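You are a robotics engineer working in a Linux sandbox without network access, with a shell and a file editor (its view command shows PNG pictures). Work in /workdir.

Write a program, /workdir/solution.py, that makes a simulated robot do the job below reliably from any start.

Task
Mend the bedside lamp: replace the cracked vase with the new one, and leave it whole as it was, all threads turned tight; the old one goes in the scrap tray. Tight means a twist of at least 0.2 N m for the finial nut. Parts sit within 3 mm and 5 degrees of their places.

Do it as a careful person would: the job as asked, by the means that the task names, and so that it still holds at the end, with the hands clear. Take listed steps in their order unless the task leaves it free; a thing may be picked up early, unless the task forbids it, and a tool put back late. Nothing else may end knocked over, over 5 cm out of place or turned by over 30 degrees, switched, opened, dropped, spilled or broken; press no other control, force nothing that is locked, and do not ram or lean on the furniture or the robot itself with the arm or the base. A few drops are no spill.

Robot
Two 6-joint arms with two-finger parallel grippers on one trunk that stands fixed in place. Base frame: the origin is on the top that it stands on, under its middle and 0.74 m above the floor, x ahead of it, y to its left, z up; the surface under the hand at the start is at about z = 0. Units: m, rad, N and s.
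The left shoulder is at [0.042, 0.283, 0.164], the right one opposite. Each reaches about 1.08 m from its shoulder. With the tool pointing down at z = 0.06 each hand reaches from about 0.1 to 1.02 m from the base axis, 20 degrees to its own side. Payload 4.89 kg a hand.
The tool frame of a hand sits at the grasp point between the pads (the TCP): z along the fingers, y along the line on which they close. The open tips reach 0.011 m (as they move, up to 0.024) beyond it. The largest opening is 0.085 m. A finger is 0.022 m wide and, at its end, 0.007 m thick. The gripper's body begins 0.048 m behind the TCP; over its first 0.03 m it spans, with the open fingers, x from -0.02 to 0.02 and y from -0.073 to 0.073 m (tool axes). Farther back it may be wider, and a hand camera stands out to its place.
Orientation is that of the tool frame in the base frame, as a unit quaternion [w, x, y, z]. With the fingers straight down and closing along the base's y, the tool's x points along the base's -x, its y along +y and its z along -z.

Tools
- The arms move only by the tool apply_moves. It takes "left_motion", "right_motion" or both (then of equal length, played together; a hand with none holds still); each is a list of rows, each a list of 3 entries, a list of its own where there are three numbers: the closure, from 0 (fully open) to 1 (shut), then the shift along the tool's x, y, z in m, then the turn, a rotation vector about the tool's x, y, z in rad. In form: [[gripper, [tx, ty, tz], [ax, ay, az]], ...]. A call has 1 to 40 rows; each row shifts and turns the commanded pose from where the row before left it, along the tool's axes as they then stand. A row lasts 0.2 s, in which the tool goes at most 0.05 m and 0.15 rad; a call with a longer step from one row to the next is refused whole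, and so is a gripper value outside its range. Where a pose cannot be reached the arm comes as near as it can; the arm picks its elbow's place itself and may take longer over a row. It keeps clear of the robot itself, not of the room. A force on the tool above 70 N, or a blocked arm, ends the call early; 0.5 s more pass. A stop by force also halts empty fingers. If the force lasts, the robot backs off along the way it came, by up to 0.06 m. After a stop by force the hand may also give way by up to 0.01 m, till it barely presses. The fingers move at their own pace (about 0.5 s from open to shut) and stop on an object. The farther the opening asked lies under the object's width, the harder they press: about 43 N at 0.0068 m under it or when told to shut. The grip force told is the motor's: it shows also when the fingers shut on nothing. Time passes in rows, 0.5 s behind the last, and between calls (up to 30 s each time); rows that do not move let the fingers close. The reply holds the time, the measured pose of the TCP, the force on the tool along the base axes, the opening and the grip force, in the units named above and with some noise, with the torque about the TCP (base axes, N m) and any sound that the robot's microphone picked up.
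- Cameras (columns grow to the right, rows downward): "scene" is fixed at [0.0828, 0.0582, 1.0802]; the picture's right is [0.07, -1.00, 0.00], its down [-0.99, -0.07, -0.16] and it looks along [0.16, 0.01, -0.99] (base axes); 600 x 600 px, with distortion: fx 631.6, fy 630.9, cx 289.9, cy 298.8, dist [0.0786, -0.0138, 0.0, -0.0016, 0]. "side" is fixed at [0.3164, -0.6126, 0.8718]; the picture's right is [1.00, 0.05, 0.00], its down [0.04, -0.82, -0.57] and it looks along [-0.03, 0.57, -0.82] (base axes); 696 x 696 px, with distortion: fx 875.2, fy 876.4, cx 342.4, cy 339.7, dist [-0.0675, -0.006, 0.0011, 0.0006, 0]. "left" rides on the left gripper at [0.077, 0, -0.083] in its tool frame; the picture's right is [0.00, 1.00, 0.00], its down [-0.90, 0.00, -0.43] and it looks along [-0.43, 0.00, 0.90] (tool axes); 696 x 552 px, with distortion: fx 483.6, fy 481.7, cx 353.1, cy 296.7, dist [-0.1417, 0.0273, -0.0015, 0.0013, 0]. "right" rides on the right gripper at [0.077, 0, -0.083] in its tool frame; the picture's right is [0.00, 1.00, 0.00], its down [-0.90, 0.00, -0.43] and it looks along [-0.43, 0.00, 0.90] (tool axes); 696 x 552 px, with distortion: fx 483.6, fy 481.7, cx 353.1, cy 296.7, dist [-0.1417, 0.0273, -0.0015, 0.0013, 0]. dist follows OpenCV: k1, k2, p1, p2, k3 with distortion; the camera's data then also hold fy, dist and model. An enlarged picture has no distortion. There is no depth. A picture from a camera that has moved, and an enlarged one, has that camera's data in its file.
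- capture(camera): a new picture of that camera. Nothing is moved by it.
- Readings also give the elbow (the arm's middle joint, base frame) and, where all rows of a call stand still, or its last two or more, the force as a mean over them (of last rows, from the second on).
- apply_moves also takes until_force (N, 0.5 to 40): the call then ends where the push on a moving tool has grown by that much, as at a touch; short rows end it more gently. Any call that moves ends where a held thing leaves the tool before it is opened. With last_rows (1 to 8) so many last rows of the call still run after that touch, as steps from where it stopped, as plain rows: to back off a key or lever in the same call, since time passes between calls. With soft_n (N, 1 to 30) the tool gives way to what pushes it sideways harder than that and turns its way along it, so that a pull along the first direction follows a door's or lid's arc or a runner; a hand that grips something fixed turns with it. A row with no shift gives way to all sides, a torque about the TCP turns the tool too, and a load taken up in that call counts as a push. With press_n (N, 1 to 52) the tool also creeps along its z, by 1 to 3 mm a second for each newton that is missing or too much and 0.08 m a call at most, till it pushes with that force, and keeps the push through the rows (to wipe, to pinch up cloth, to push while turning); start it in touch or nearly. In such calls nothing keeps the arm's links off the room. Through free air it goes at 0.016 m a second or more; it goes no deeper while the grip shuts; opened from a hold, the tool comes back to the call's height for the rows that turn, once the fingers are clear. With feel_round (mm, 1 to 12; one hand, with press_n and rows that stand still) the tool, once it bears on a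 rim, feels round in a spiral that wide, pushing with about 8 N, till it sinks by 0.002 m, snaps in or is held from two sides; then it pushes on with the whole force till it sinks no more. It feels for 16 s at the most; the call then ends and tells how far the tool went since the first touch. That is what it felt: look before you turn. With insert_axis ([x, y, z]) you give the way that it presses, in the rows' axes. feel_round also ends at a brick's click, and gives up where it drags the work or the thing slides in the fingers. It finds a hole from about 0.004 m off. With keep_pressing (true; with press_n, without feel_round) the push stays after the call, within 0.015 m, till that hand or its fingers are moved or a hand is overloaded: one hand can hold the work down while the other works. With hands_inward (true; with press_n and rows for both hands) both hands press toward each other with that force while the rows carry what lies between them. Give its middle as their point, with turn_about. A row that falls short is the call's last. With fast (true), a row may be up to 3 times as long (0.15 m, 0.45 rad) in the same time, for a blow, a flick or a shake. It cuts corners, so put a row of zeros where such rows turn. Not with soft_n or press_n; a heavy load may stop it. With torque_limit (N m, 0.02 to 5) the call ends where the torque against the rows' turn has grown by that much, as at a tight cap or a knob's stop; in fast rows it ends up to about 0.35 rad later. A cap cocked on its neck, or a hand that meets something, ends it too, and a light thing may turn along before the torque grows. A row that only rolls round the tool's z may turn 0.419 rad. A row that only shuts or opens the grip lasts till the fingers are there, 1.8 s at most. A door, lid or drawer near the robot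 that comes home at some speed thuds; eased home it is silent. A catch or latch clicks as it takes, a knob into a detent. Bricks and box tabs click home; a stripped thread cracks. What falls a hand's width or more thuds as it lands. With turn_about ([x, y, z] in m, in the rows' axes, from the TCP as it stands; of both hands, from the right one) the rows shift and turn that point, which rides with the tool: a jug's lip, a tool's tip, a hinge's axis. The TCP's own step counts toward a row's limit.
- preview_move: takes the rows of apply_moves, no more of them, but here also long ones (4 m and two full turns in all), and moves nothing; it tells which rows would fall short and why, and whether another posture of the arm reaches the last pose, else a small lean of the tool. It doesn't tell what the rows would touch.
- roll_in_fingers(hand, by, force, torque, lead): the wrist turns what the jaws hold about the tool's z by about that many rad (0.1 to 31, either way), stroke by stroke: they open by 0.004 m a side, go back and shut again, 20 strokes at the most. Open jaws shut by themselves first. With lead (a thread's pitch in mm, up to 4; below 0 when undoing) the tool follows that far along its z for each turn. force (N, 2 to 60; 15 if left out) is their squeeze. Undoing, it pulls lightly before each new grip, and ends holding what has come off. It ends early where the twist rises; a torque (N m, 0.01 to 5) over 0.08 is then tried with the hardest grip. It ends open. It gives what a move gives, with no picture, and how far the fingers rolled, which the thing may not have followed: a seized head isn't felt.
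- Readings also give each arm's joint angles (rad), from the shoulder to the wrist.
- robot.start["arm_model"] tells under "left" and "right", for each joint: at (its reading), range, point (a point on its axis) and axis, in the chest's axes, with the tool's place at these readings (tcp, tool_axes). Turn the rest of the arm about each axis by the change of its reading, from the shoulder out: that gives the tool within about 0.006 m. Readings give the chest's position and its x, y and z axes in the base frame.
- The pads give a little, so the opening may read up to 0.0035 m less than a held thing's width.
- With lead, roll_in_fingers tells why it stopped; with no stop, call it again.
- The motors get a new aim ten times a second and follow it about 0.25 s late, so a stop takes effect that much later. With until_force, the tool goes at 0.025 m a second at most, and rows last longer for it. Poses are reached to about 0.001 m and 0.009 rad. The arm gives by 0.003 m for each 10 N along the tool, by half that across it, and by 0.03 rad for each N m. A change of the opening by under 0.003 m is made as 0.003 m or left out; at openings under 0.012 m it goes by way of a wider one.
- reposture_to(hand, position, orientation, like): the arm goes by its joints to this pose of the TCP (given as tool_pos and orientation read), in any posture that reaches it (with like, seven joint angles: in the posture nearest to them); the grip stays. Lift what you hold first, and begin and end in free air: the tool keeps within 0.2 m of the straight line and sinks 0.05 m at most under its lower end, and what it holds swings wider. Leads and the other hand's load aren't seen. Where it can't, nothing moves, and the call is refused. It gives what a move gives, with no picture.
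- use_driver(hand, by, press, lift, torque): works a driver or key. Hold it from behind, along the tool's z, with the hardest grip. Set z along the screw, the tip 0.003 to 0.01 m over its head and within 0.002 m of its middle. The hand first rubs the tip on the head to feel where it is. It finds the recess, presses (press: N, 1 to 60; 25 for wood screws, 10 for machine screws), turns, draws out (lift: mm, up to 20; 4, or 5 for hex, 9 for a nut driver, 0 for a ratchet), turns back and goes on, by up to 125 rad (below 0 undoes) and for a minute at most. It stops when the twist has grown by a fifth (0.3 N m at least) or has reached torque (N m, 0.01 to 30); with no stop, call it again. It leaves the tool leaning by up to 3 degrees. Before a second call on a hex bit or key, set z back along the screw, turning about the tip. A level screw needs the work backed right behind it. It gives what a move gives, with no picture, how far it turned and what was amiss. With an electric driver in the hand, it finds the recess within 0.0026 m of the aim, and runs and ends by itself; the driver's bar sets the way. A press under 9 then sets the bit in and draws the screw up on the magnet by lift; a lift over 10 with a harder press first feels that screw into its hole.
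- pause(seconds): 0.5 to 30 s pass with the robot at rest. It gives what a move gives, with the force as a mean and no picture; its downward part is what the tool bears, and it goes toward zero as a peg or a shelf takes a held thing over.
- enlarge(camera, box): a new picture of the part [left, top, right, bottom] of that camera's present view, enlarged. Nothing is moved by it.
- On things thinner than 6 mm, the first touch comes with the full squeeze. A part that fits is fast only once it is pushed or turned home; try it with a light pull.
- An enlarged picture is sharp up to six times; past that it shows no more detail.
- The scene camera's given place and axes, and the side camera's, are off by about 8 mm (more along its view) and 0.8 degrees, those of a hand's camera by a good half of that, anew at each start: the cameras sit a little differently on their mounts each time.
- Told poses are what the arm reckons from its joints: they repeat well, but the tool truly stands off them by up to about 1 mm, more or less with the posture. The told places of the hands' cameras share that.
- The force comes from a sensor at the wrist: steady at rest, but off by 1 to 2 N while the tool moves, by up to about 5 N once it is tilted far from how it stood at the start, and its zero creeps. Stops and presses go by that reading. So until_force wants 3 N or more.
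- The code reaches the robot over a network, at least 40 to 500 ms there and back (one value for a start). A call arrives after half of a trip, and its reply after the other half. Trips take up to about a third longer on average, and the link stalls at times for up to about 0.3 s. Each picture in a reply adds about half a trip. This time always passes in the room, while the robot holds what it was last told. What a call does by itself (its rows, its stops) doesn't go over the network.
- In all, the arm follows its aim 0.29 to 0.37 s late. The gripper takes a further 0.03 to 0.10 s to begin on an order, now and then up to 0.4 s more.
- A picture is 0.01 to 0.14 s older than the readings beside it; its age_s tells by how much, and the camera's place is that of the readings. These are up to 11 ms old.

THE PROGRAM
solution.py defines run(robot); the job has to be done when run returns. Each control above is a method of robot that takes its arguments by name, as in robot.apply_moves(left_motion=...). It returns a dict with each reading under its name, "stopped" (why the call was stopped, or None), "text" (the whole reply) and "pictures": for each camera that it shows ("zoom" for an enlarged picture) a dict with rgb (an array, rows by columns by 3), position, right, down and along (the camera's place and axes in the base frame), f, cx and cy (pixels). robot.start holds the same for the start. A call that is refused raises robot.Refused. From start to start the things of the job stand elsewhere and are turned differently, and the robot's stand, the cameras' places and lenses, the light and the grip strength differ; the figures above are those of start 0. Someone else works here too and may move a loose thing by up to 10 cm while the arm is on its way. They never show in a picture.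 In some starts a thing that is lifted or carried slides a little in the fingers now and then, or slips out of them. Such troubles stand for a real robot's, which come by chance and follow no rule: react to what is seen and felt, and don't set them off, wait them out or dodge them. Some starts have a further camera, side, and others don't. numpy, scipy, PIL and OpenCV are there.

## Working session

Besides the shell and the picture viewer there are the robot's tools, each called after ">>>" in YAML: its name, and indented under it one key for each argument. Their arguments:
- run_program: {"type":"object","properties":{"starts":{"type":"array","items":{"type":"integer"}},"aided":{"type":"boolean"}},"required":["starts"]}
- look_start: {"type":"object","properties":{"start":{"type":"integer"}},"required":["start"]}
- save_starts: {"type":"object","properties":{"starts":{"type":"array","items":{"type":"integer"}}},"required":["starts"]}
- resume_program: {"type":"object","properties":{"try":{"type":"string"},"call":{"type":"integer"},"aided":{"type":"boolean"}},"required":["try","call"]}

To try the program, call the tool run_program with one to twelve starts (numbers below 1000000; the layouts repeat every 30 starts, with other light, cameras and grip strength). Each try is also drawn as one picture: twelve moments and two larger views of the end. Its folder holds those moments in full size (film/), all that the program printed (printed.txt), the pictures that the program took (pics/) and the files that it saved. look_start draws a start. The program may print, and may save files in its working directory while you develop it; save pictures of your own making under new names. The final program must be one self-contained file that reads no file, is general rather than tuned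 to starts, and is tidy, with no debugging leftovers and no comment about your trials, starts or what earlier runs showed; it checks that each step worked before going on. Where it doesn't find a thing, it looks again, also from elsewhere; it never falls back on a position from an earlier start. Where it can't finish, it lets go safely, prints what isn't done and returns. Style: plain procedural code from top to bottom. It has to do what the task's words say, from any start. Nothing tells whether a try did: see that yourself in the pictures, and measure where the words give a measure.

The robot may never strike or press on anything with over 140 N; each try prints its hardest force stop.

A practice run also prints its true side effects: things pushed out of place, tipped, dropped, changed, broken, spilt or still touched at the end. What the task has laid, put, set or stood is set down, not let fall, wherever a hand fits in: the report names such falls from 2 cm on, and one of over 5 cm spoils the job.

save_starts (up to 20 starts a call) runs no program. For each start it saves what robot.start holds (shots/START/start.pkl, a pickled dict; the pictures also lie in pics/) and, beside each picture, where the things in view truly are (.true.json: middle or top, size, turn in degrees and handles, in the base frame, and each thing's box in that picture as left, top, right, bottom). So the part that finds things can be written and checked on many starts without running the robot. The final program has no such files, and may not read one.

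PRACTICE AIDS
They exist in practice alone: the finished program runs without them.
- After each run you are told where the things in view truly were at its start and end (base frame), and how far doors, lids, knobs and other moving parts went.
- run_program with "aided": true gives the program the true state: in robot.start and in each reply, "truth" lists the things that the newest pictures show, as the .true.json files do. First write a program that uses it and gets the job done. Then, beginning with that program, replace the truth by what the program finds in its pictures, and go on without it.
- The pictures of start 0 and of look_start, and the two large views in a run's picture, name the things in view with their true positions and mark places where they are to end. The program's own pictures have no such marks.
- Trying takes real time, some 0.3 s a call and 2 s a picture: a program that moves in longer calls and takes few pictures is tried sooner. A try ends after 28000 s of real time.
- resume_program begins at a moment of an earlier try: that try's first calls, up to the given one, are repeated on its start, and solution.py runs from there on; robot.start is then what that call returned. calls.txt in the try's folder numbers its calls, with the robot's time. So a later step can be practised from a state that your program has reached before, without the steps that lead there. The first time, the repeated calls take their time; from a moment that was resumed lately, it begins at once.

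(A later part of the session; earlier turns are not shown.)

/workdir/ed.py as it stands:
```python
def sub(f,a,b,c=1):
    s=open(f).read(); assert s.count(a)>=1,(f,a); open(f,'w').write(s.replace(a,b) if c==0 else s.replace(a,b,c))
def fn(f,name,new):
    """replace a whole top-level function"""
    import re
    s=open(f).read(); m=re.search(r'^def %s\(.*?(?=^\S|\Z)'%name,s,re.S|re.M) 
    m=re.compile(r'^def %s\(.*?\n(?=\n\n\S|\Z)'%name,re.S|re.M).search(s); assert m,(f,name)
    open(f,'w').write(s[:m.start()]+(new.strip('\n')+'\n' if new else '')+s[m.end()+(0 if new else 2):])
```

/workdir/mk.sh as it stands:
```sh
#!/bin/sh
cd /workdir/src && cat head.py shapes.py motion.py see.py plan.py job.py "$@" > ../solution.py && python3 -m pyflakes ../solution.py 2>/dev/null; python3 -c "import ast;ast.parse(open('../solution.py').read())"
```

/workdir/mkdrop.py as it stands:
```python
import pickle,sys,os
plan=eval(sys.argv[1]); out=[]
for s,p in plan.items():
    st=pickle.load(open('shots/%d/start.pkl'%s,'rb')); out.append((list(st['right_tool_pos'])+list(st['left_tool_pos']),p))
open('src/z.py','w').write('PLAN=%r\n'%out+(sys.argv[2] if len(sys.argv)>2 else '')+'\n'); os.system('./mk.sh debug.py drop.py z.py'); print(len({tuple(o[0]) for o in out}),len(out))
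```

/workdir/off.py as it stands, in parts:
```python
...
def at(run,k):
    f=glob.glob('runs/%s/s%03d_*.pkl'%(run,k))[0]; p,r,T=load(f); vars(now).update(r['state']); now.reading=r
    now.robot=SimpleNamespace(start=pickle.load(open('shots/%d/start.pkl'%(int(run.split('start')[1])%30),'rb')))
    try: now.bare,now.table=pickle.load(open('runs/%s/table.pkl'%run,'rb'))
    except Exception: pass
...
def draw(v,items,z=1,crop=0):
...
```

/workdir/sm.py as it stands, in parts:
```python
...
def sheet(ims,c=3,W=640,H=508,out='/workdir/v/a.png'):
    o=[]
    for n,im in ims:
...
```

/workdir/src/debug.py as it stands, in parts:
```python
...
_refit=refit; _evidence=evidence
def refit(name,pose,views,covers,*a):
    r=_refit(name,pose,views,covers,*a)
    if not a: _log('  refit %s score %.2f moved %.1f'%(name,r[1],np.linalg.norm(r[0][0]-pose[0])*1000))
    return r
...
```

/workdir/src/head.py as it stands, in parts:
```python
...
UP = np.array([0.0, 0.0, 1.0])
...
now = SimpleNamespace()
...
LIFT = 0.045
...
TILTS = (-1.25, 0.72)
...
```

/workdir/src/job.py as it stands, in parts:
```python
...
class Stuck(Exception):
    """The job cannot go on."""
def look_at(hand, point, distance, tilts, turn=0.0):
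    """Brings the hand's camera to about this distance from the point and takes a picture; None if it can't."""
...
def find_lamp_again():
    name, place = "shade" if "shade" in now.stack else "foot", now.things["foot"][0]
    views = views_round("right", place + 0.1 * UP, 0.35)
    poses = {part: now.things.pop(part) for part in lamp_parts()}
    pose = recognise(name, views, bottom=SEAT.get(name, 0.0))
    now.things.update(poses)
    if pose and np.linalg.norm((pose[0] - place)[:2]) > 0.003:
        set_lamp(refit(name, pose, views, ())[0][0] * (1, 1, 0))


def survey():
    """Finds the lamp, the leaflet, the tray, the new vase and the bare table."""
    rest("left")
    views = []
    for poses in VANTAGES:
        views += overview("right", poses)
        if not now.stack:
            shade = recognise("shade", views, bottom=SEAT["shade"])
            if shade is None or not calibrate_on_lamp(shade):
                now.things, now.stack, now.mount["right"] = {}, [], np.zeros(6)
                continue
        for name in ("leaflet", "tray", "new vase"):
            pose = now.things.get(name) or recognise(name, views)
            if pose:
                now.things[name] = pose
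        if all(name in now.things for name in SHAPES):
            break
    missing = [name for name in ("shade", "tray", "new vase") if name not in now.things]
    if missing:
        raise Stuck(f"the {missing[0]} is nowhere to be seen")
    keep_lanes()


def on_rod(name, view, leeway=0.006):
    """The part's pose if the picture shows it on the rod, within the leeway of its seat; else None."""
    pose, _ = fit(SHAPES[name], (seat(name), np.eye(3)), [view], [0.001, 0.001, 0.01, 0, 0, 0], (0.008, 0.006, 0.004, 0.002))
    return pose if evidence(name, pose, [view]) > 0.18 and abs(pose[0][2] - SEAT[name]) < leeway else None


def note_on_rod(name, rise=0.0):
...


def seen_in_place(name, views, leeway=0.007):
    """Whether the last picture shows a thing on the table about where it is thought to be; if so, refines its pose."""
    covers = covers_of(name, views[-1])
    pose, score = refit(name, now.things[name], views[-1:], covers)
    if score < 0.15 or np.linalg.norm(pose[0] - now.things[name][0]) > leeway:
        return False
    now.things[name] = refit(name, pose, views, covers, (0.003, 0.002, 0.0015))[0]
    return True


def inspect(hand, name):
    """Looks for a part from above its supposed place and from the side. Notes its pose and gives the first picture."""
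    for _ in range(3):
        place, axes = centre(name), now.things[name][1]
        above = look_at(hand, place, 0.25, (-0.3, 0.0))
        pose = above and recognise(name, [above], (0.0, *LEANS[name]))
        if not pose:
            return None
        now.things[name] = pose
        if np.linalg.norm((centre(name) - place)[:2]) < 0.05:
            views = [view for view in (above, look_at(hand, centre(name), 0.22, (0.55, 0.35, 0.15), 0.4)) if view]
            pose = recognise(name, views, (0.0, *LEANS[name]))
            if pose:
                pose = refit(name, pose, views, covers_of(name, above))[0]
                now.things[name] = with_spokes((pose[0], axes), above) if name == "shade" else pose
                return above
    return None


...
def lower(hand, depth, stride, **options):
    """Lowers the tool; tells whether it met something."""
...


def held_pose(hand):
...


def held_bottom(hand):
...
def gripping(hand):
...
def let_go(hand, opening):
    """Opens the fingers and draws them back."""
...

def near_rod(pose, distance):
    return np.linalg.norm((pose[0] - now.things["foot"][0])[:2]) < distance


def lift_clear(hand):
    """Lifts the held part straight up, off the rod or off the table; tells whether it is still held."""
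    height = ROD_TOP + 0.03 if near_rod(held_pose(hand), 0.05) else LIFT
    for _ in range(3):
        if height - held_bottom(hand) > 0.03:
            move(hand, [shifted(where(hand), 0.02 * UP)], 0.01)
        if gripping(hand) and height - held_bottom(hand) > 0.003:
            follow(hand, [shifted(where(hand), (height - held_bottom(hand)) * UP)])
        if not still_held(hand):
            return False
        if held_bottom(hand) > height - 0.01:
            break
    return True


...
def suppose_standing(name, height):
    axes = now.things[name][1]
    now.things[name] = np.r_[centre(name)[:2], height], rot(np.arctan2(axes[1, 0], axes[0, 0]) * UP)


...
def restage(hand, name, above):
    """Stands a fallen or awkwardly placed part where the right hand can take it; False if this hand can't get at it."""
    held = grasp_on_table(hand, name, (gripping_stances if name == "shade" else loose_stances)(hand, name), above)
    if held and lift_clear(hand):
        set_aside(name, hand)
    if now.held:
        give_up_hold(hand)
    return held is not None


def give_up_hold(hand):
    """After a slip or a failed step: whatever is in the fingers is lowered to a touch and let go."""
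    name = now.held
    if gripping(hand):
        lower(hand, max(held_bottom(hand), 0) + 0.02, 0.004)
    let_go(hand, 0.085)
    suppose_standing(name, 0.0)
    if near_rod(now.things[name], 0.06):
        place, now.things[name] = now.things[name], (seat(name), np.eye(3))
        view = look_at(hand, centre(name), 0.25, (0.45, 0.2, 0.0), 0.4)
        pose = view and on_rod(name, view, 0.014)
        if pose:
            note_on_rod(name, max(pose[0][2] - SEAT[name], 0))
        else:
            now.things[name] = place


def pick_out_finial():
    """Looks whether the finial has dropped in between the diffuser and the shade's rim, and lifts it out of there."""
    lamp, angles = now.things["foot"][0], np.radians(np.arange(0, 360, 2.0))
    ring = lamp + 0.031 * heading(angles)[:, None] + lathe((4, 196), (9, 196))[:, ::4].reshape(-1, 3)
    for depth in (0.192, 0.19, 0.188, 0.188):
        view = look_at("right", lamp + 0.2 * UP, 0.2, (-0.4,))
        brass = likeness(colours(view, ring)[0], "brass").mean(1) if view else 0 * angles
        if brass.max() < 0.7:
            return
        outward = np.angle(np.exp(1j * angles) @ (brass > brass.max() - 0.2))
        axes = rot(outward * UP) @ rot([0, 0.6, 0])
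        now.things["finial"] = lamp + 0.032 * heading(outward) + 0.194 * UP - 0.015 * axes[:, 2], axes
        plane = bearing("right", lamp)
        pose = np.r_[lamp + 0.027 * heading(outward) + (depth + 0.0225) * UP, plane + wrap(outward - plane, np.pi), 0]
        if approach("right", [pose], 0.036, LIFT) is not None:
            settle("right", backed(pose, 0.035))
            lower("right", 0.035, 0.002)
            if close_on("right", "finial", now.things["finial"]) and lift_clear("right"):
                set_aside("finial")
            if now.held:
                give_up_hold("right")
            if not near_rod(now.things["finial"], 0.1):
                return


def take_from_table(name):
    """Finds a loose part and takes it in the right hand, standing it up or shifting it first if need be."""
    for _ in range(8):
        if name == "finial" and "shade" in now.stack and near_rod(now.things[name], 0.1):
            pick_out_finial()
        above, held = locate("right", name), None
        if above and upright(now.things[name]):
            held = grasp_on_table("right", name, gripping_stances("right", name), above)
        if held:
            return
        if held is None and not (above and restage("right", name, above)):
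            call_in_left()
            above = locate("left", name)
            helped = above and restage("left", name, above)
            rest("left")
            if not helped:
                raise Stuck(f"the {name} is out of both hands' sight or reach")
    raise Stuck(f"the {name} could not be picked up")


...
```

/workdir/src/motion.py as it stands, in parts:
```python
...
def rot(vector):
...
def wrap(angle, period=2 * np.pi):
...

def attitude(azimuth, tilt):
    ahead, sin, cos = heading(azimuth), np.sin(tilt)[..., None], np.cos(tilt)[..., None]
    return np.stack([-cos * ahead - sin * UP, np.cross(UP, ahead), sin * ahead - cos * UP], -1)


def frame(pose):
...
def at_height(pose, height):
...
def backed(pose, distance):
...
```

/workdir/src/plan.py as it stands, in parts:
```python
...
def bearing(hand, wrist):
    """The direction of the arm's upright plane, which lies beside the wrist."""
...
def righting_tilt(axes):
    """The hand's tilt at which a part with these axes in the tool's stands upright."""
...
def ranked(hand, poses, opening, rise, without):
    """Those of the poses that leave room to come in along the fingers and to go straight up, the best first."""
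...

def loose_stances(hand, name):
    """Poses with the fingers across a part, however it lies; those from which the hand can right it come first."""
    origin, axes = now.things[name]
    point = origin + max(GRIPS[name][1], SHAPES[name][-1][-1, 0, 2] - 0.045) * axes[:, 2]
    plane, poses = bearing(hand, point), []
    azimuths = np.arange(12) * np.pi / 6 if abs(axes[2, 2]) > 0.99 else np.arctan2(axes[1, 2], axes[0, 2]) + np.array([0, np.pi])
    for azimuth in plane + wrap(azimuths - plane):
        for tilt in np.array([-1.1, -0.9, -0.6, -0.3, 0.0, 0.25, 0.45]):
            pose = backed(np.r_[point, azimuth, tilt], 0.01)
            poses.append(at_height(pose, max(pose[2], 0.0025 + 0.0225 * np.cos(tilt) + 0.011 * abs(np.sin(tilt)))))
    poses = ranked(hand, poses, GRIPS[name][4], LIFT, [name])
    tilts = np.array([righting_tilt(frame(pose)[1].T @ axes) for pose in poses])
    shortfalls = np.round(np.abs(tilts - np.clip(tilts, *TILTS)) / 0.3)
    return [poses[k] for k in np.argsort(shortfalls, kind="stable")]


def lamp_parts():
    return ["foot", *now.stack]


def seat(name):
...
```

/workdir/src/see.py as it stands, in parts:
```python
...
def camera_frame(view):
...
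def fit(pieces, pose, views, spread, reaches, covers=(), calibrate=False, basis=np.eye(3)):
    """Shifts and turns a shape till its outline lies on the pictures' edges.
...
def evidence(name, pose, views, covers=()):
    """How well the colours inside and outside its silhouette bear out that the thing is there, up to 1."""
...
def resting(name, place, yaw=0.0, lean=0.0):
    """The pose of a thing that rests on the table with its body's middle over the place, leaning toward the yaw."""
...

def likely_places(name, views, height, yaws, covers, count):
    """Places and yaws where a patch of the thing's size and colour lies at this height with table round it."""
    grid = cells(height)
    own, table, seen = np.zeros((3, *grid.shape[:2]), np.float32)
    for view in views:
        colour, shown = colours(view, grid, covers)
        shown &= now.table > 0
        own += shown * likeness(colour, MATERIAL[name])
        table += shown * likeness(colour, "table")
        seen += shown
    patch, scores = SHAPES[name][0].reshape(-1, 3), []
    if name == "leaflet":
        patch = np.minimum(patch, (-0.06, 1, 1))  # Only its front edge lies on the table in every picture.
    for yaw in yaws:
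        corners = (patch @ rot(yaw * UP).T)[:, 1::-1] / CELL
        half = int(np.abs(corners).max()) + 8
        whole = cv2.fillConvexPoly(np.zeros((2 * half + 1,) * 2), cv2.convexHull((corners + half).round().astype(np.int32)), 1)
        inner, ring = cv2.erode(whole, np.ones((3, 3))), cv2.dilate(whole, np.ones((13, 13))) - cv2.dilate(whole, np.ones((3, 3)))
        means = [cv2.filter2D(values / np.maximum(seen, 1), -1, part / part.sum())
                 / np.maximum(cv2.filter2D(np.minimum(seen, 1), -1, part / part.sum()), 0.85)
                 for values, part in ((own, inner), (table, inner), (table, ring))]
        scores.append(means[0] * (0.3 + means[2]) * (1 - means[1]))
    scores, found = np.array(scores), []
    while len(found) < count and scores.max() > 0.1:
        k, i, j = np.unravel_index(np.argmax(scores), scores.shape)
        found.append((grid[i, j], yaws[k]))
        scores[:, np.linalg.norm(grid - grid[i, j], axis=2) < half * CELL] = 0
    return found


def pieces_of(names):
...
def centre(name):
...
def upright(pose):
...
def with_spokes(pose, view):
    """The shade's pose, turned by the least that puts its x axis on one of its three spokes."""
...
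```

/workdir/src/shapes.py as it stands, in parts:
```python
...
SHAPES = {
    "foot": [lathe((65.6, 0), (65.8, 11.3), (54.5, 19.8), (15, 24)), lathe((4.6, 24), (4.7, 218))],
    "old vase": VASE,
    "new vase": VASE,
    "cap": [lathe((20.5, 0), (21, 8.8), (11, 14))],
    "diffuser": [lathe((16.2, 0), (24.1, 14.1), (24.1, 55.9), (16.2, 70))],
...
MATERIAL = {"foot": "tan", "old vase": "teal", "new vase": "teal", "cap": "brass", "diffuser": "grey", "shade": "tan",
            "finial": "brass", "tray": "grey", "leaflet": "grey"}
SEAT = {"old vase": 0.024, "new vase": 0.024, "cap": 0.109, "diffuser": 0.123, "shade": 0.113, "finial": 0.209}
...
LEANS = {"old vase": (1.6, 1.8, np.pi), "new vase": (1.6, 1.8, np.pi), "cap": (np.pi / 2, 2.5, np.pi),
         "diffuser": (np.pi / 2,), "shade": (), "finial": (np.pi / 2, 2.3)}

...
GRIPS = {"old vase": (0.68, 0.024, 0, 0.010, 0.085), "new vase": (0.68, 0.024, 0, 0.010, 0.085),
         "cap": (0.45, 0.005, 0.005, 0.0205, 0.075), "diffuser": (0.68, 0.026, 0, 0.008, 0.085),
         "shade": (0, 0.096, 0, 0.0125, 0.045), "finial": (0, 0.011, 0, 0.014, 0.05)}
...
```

View /workdir/v/a.png

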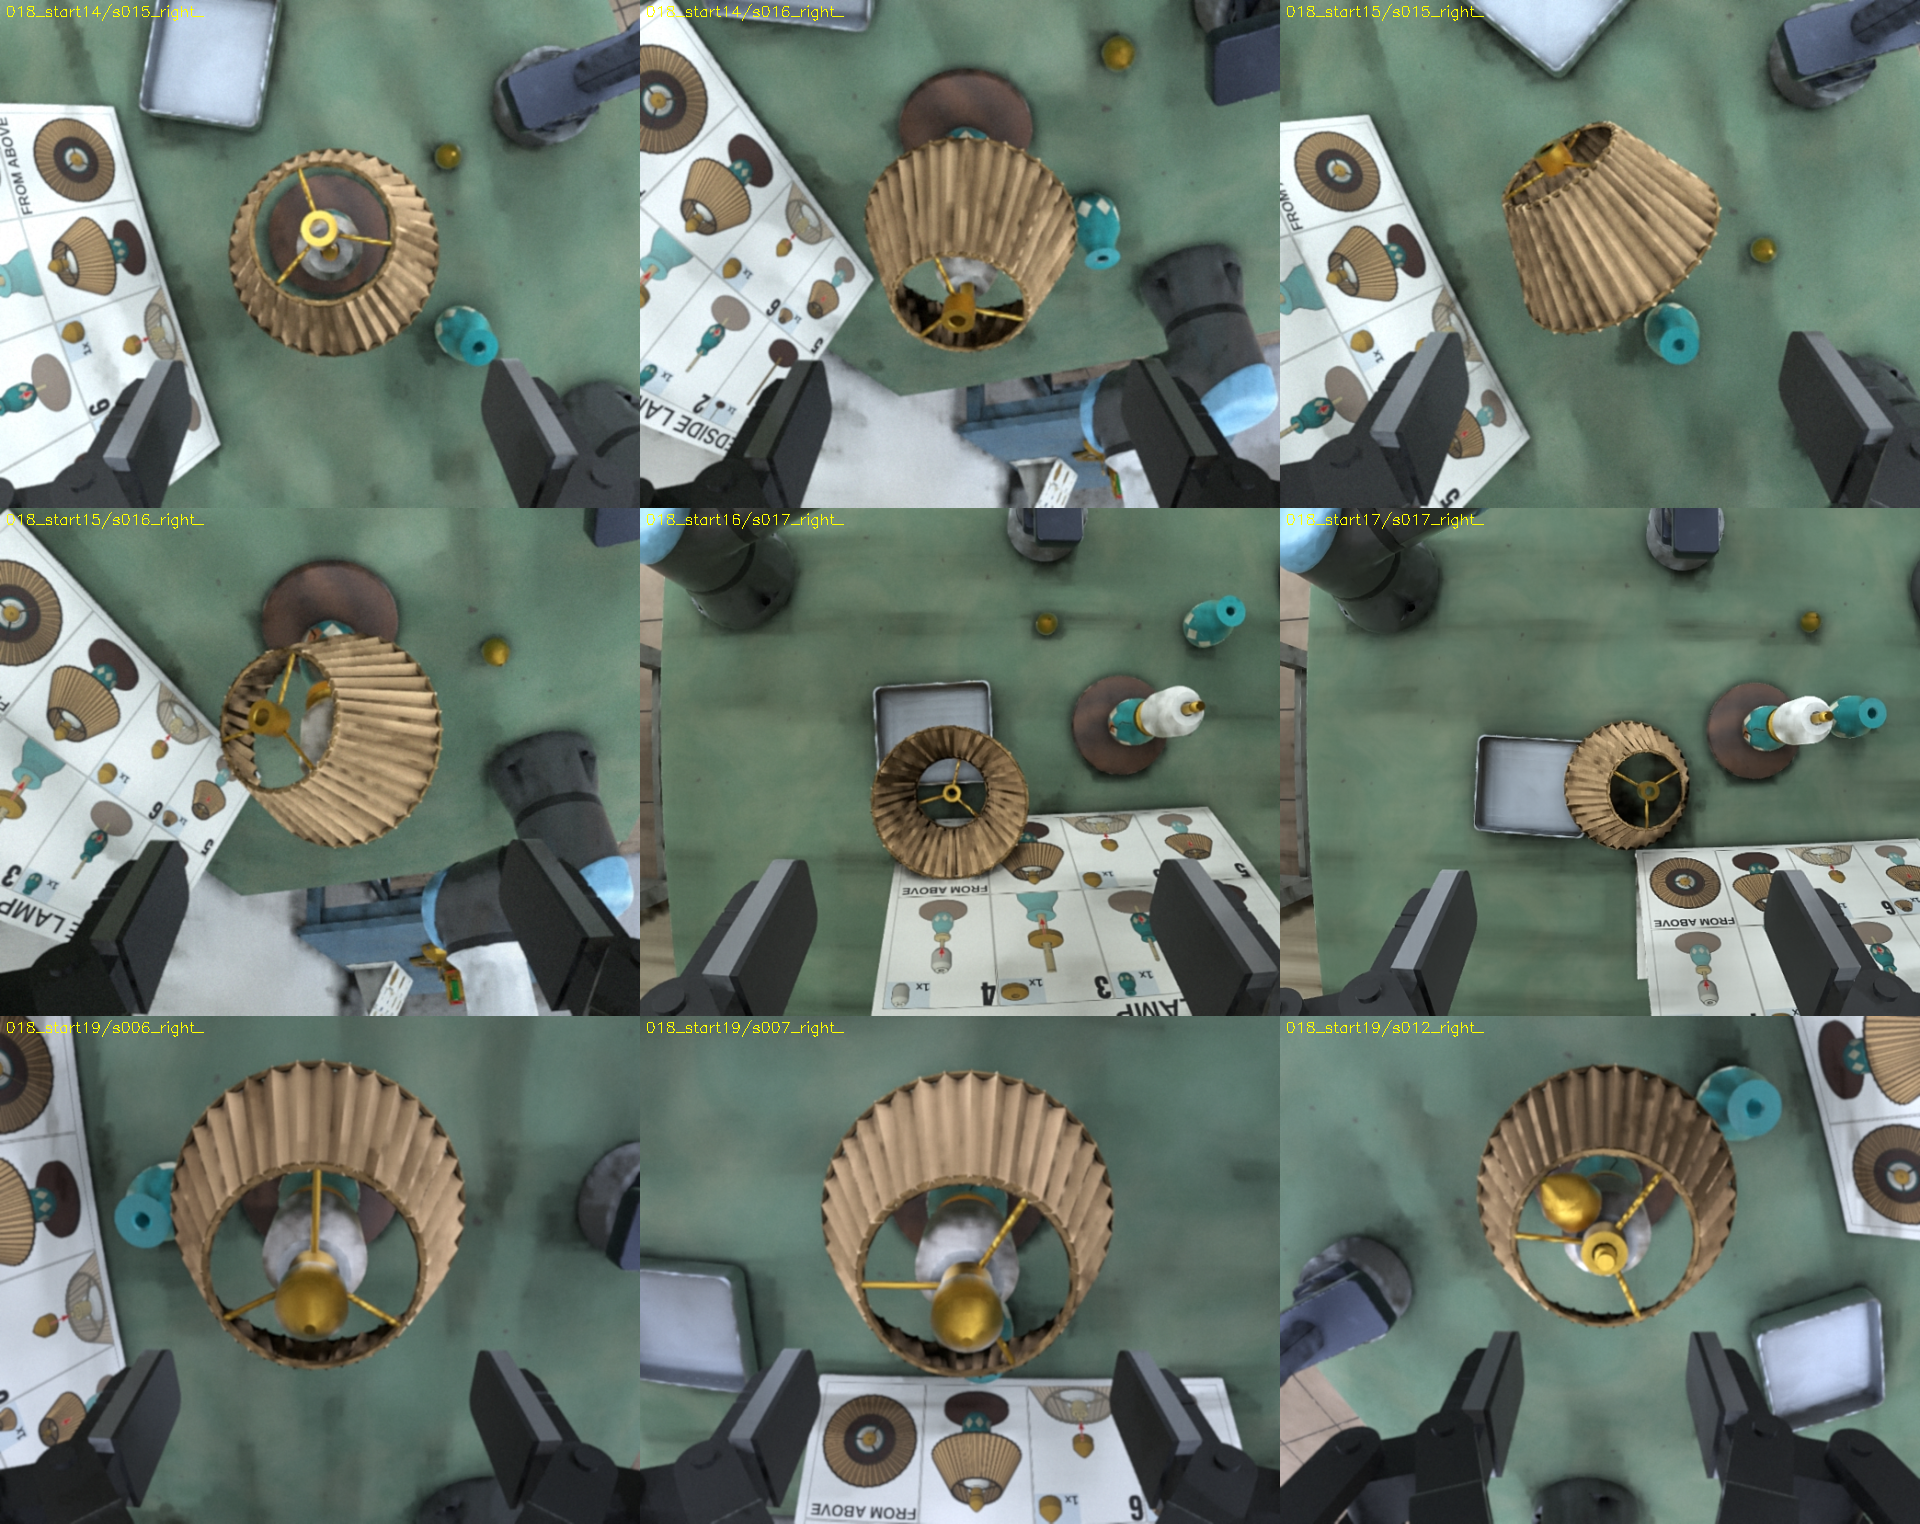

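```bash
cd /workdir && python3 - <<'E'
import sys; sys.path.insert(0,'/workdir')
from ed import *
S='/workdir/src/see.py'; J='/workdir/src/job.py'; P='/workdir/src/plan.py'; H='/workdir/src/shapes.py'
sub(H,'"shade": (), "finial"','"shade": (0.9, 2.02, np.pi), "finial"')
fn(S,'covers_of','''
def covers_of(name, view=None):
    """The pieces of other things that may hide this one: all of them, or those nearer to the view's camera.

    A part of another colour may lie in the tray or on the lamp's foot, so those two don't count against it."""
    pieces = []
    for other in now.things.keys() - {name}:
        beneath = other in ("tray", "foot") and name in SEAT and MATERIAL[other] != MATERIAL[name]
        pieces += pieces_of([other])[int(beneath):]
    if view is None:
        return pieces
    eye = camera_frame(view)[0]
    return [piece for piece in pieces if np.linalg.norm(piece.mean(0) - eye) < np.linalg.norm(centre(name) - eye)]
''')
fn(S,'refit','''
def refit(name, pose, views, covers, reaches=(0.008, 0.005, 0.003, 0.002, 0.0015), free=False):
    """Fits a thing, at its height and lean unless it is free. Gives its pose and how well the pictures bear it out."""
    turning = 0.0 if name in SEAT and upright(pose) else 0.3
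    spread = [0.02, 0.02, 0.02, 0.3, 0.3, 0.3] if free else [0.03, 0.03, 0, 0, 0, turning]
    pose, match = fit(SHAPES[name], pose, views, spread, reaches, covers)
    return pose, 0.7 * evidence(name, pose, views, covers) + 0.3 * match
''')
fn(S,'recognise','''
def recognise(name, views, bottoms=(0.0,), leans=()):
    """The pose at which the pictures show the thing, or None. It stands upright at one of these heights, unless leans
    are given: then it may also lie at those, or be propped on something."""
    covers, reaches, found = covers_of(name), (0.018, 0.014, 0.01, 0.006, 0.003), []
    facings = {"tray": np.arange(-1.6, 1.6, 0.1), "leaflet": np.arange(-0.7, 0.7, 0.05)}.get(name, [0.0])
    for bottom in bottoms:
        height = bottom + (0.0 if name == "leaflet" else 0.4 * SHAPES[name][0][-1, 0, 2])
        for place, facing in likely_places(name, views, height, facings, covers):
            for lean in (0.0, *leans):
                for yaw in np.arange(12) * np.pi / 6 if 0 < lean < 3 else [facing]:
                    origin, axes = resting(name, place, yaw, lean)
                    pose, score = refit(name, (origin + bottom * UP, axes), views, covers, reaches)
                    found.append((score - 0.03 * (lean > 0), pose))
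    for _, pose in sorted(found, key=lambda entry: -entry[0])[:6] if leans else []:
        pose, score = refit(name, pose, views, covers, (0.018, *reaches), free=True)
        found.append((score - 0.1, pose))
    score, pose = max(found, key=lambda entry: entry[0], default=(0, None))
    return pose if score > (0.42 if leans else 0.35) else None


def recognise_loose(name, views):
    """A part that may have fallen anyhow. The shade may hang on the lamp."""
    return recognise(name, views, (0.0, 0.1) if name == "shade" else (0.0,), LEANS[name])
''')
sub(S,'def likely_places(name, views, height, yaws, covers, count):','def likely_places(name, views, height, yaws, covers):')
sub(S,'len(found) < count and','len(found) < 3 and')
sub(J,'recognise(name, [above], (0.0, *LEANS[name]))','recognise_loose(name, [above])')
sub(J,'recognise(name, views, (0.0, *LEANS[name]))','recognise_loose(name, views)',0)
sub(J,'recognise(name, views, bottom=SEAT.get(name, 0.0))','recognise(name, views, [SEAT.get(name, 0.0)])')
sub(J,'recognise("shade", views, bottom=SEAT["shade"])','recognise("shade", views, [SEAT["shade"]])')
sub(J,'''                now.things[name] = with_spokes((pose[0], axes), above) if name == "shade" else pose
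''','''                if name == "shade" and upright(pose):
                    pose = with_spokes((pose[0], rot(yaw_of(axes) * UP)), above)
                now.things[name] = pose
''')
sub(J,'''    axes = now.things[name][1]
    now.things[name] = np.r_[centre(name)[:2], height], rot(np.arctan2(axes[1, 0], axes[0, 0]) * UP)''','''    now.things[name] = np.r_[centre(name)[:2], height], rot(yaw_of(now.things[name][1]) * UP)''')
sub('/workdir/src/motion.py','def attitude(','''def yaw_of(axes):
    return np.arctan2(axes[1, 0], axes[0, 0])


def attitude(''')
fn(J,'near_rod','''
def near_rod(name, pose, margin):
    return np.linalg.norm((pose[0] - now.things["foot"][0])[:2]) < SHAPES[name][0][..., 0].max() + margin
''')
sub(J,'near_rod(held_pose(hand), 0.05)','near_rod(now.held, held_pose(hand), 0.03)')
sub(J,'not near_rod(now.things["finial"], 0.1)','not near_rod("finial", now.things["finial"], 0.1)')
sub(J,'near_rod(now.things[name], 0.1)','near_rod(name, now.things[name], 0.1)')
fn(J,'give_up_hold','''
def give_up_hold(hand):
    """After a slip or a failed step: whatever is in the fingers is lowered to a touch and let go. Near the rod, the
    part may have fallen back onto it."""
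    name = now.held
    if gripping(hand):
        lower(hand, max(held_bottom(hand), 0) + 0.02, 0.004)
    let_go(hand, 0.085)
    suppose_standing(name, 0.0)
    if near_rod(name, now.things[name], 0.05):
        below, now.things[name] = now.things[name], (seat(name) + 0.03 * UP, np.eye(3))
        view = look_at(hand, centre(name), 0.25, (0.45, 0.2, 0.0), 0.4)
        pose = view and on_rod(name, view, 0.014 if name == "finial" else 0.008)
        if pose:
            note_on_rod(name, max(pose[0][2] - SEAT[name], 0))
        elif name != "shade":
            now.things[name] = below
''')
sub(J,'evidence(name, pose, [view]) > 0.18 and abs(pose[0][2] - SEAT[name]) < leeway else None','shown and abs(pose[0][2] - SEAT[name]) < leeway else None')
sub(J,'''    return pose if shown and''','''    shown = evidence(name, pose, [view]) > (0.5 if name in ("finial", "shade") else 0.18)
    return pose if shown and''')
sub(J,'(gripping_stances if name == "shade" else loose_stances)(hand, name)','loose_stances(hand, name)')
sub(J,'if above and upright(now.things[name]):','if above and upright(now.things[name]) and now.things[name][0][2] < 0.03:')
fn(P,'loose_stances','''
def loose_stances(hand, name):
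    """Poses with the fingers across a part, however it lies; those from which the hand can right it come first.

    The shade is taken by its hub, as nearly along its axis as may be."""
    origin, axes = now.things[name]
    point = origin + max(GRIPS[name][1], SHAPES[name][-1][-1, 0, 2] - 0.045) * axes[:, 2]
    plane, floor, poses = bearing(hand, point), max(np.vstack(pieces_of([name]))[:, 2].min(), 0), []
    azimuths = np.arange(12) * np.pi / 6
    if abs(axes[2, 2]) < 0.99:
        azimuths = np.arctan2(axes[1, 2], axes[0, 2]) + np.array([0, np.pi])
    for azimuth in plane + wrap(azimuths - plane):
        for tilt in np.array([-1.1, -0.9, -0.6, -0.3, 0.0, 0.25, 0.45, 0.7, 1.0]):
            pose = backed(np.r_[point, azimuth, tilt], 0.012)
            poses.append(at_height(pose, max(pose[2], floor + 0.0025 + 0.0225 * np.cos(tilt) + 0.011 * abs(np.sin(tilt)))))
    poses = ranked(hand, poses, GRIPS[name][4], LIFT, [name])
    tilts = np.array([righting_tilt(frame(pose)[1].T @ axes) for pose in poses])
    shortfalls = np.round(np.abs(tilts if name == "shade" else tilts - np.clip(tilts, *TILTS)) / 0.3)
    return [poses[k] for k in np.argsort(shortfalls, kind="stable") if name != "shade" or shortfalls[k] < 5]
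''')
D='/workdir/src/debug.py'
sub(D,"""def refit(name,pose,views,covers,*a):
    r=_refit(name,pose,views,covers,*a)""","""def refit(name,pose,views,covers,*a,**k):
    r=_refit(name,pose,views,covers,*a,**k)""")
E
cat > t13.py <<'E'
from off import *
ims=[]
for s in (10,14,15,16,17):
    n=len(glob.glob('runs/018_start%d/s0*pkl'%s)); vs=[at('018_start%d'%s,k) for k in (n-3,n-2)]
    if 'shade' in now.stack: now.stack.remove('shade')
    T=vs[-1].T['shade']
    for w in (vs[:1],vs):
        t=time.process_time(); p=recognise_loose('shade',w)
        print(s,len(w),T['centre'],T.get('tilt'),p and (p[0]+.048*p[1][:,2],np.degrees(np.arccos(p[1][2,2])).round(),round(refit('shade',p,w,covers_of('shade'))[1],2)),'%.0fs'%(time.process_time()-t))
    if p:
        now.things['shade']=p; print('   ',[q.round(2) for q in loose_stances('right','shade')[:2]]); ims+=[(str(s),draw(v,[('shade',p)],1,40)) for v in vs]
    q=fit(SHAPES['shade'],(seat('shade'),I),[vs[1]],[0.001,0.001,0.01,0,0,0],(0.008,0.006,0.004,0.002)); print('    on rod',evidence('shade',q[0],[vs[1]]),q[1],q[0][0][2]-.113)
sheet(ims,4,400,320)
E
python3 t13.py
```

```text
10 1 [0.325, 0.1, 0.161] 0 (array([0.324, 0.1  , 0.16 ]), np.float64(1.0), np.float64(0.91)) 4s
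10 2 [0.325, 0.1, 0.161] 0 (array([0.324, 0.1  , 0.162]), np.float64(1.0), np.float64(0.9)) 12s
    [array([0.32, 0.1 , 0.22, 1.05, 0.  ]), array([0.32, 0.1 , 0.22, 1.57, 0.  ])]
    on rod 0.7839677619411931 0.7130504047349174 0.0020400590488120623
14 1 [0.275, 0.044, 0.185] 14 (array([0.283, 0.073, 0.196]), np.float64(52.0), np.float64(0.56)) 5s
14 2 [0.275, 0.044, 0.185] 14 (array([0.287, 0.073, 0.179]), np.float64(44.0), np.float64(0.56)) 11s
    [array([ 0.31,  0.11,  0.22,  1.03, -0.6 ]), array([ 0.31,  0.1 ,  0.23,  1.03, -0.3 ])]
    on rod 0.10438805100432651 0.2299838391377418 0.0042984757894695
15 1 [0.286, 0.07, 0.165] 63 (array([0.285, 0.068, 0.168]), np.float64(62.0), np.float64(0.86)) 5s
15 2 [0.286, 0.07, 0.165] 63 (array([0.285, 0.068, 0.166]), np.float64(62.0), np.float64(0.88)) 11s
    [array([0.3 , 0.02, 0.2 , 1.83, 1.  ]), array([ 0.3 ,  0.02,  0.19, -1.32, -1.1 ])]
    on rod 0.0874897266726666 0.08799443094525788 0.004747463361385373
16 1 [0.367, -0.125, 0.065] 175 (array([ 0.341, -0.13 ,  0.096]), np.float64(52.0), np.float64(0.44)) 1s
16 2 [0.367, -0.125, 0.065] 175 (array([ 0.368, -0.123,  0.066]), np.float64(175.0), np.float64(0.71)) 2s
    []
    on rod -0.009588384618658236 0.09010899255071216 0.004793619360438928
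17 1 [0.352, -0.064, 0.065] 12 (array([ 0.35 , -0.072,  0.071]), np.float64(2.0), np.float64(0.65)) 3s
17 2 [0.352, -0.064, 0.065] 12 (array([ 0.35 , -0.079,  0.062]), np.float64(3.0), np.float64(0.53)) 5s
    [array([ 0.35, -0.08,  0.12,  1.05,  0.  ]), array([ 0.35, -0.08,  0.12,  0.52,  0.  ])]
    on rod -0.0053924792575016315 0.10475142286403816 0.003642578053912937
```

```bash
cd /workdir && sed -i 's/"shade": (0.9, 2.02, np.pi)/"shade": (0.25, 0.9, 2.02, np.pi)/' src/shapes.py && python3 t13.py 2>&1 | grep -v "on rod" | sed 's/np.float64//g; s/array//g'
```

```text
10 1 [0.325, 0.1, 0.161] 0 (([0.317, 0.086, 0.165]), (14.0), (0.81)) 5s
10 2 [0.325, 0.1, 0.161] 0 (([0.324, 0.099, 0.162]), (1.0), (0.9)) 16s
    [([0.32, 0.1 , 0.22, 1.05, 0.  ]), ([0.32, 0.1 , 0.22, 1.57, 0.  ])]
14 1 [0.275, 0.044, 0.185] 14 (([0.283, 0.073, 0.196]), (52.0), (0.56)) 7s
14 2 [0.275, 0.044, 0.185] 14 (([0.274, 0.042, 0.186]), (15.0), (0.92)) 15s
    [([0.27, 0.03, 0.24, 1.54, 0.25]), ([ 0.27,  0.03,  0.24, -1.6 , -0.3 ])]
15 1 [0.286, 0.07, 0.165] 63 (([0.285, 0.068, 0.168]), (62.0), (0.86)) 7s
15 2 [0.286, 0.07, 0.165] 63 (([0.285, 0.068, 0.166]), (62.0), (0.88)) 15s
    [([0.3 , 0.02, 0.2 , 1.83, 1.  ]), ([ 0.3 ,  0.02,  0.19, -1.32, -1.1 ])]
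16 1 [0.367, -0.125, 0.065] 175 (([ 0.341, -0.13 ,  0.096]), (52.0), (0.44)) 1s
16 2 [0.367, -0.125, 0.065] 175 (([ 0.368, -0.123,  0.066]), (175.0), (0.71)) 3s
    []
17 1 [0.352, -0.064, 0.065] 12 (([ 0.352, -0.061,  0.065]), (14.0), (0.75)) 5s
17 2 [0.352, -0.064, 0.065] 12 (([ 0.353, -0.062,  0.065]), (14.0), (0.76)) 6s
    [([ 0.36, -0.05,  0.12,  1.39, -0.3 ]), ([ 0.36, -0.05,  0.12, -1.75,  0.25])]
```

View /workdir/v/a.png

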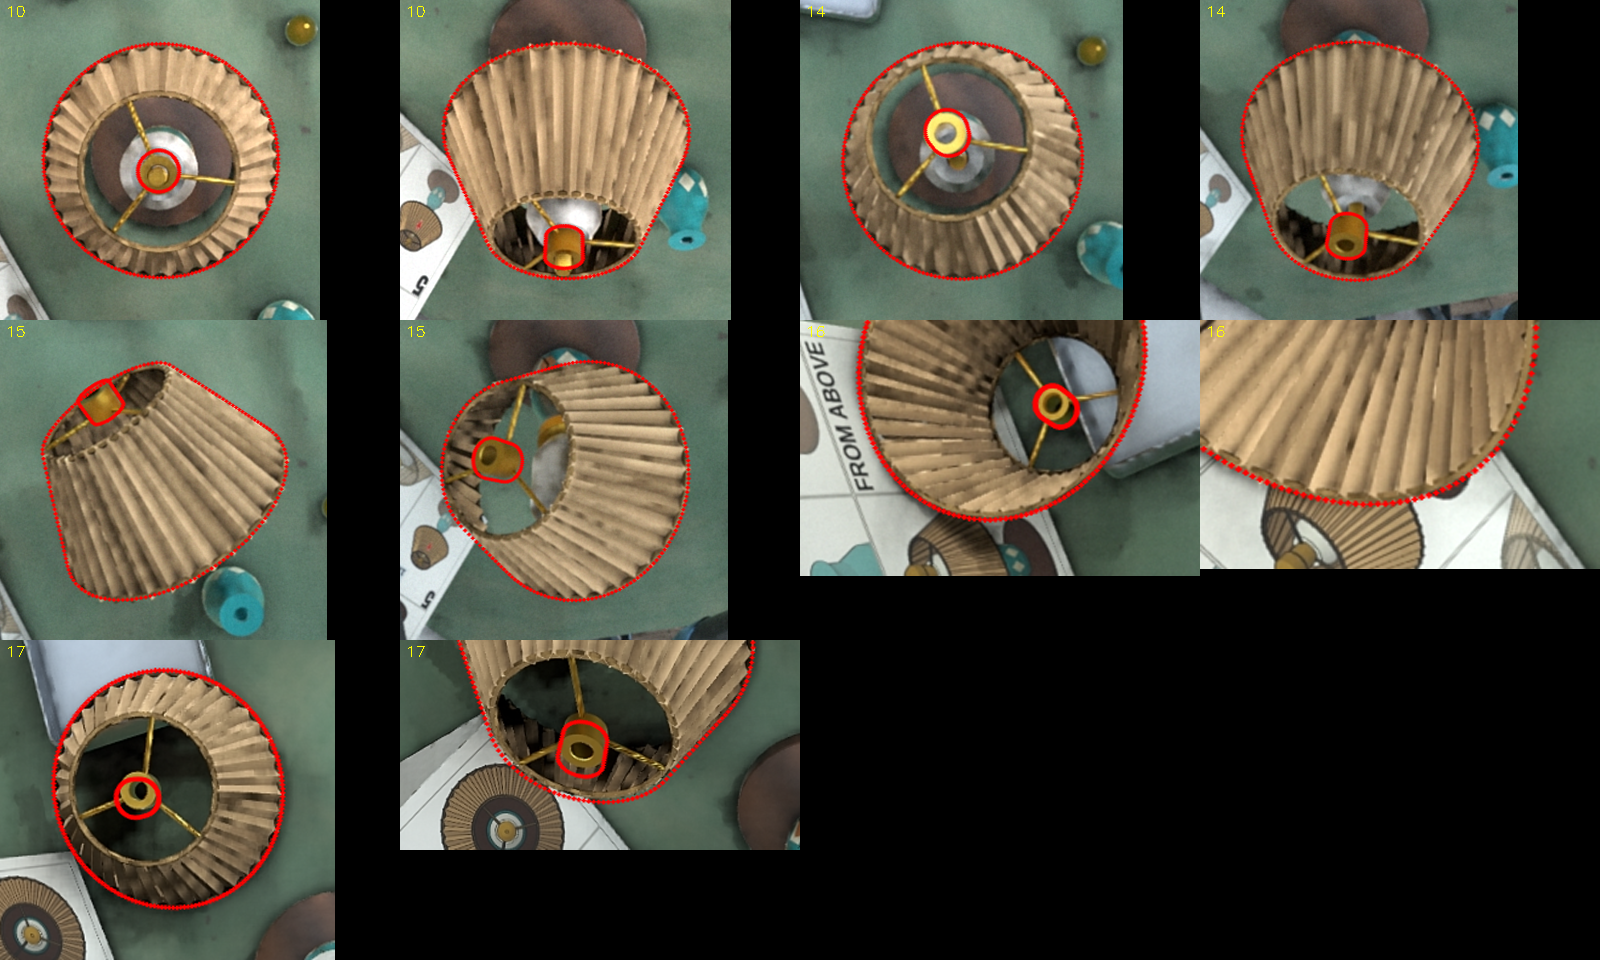

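```bash
cd /workdir && cat > src/stop.txt <<'E'
_br=bring
def bring(n,d):
    _br(n,d)
    if _X.plan==(): raise Stuck('RECOVERED')
E
sed -i 's/", ".join(f"{step.__name__.replace(._., . .)} the {name}" for name, step in steps))/", ".join(f"{step.__name__.replace(chr(95), chr(32))} the {name}" for name, step in steps))/' /dev/null
cat >> src/debug.py <<'E'
import builtins
def print(*a): builtins.print(*[str(x).split('. Not done')[0] for x in a[:1 if str(a[0]).startswith('Stopped') else 9]])
E
python3 mkdrop.py "{10:('finial',1,-.012),11:('finial',1,-.022),12:('finial',1,-.032),13:('finial',1,.025),14:('shade',1,-.03),15:('shade',1,-.07),16:('finial',1,-.06),17:('shade',1,-.2),18:('shade',1,-.05),19:('finial',1,-.005)}" "$(cat src/stop.txt)"
```

```text
10 10sed: couldn't edit /dev/null: not a regular file
```

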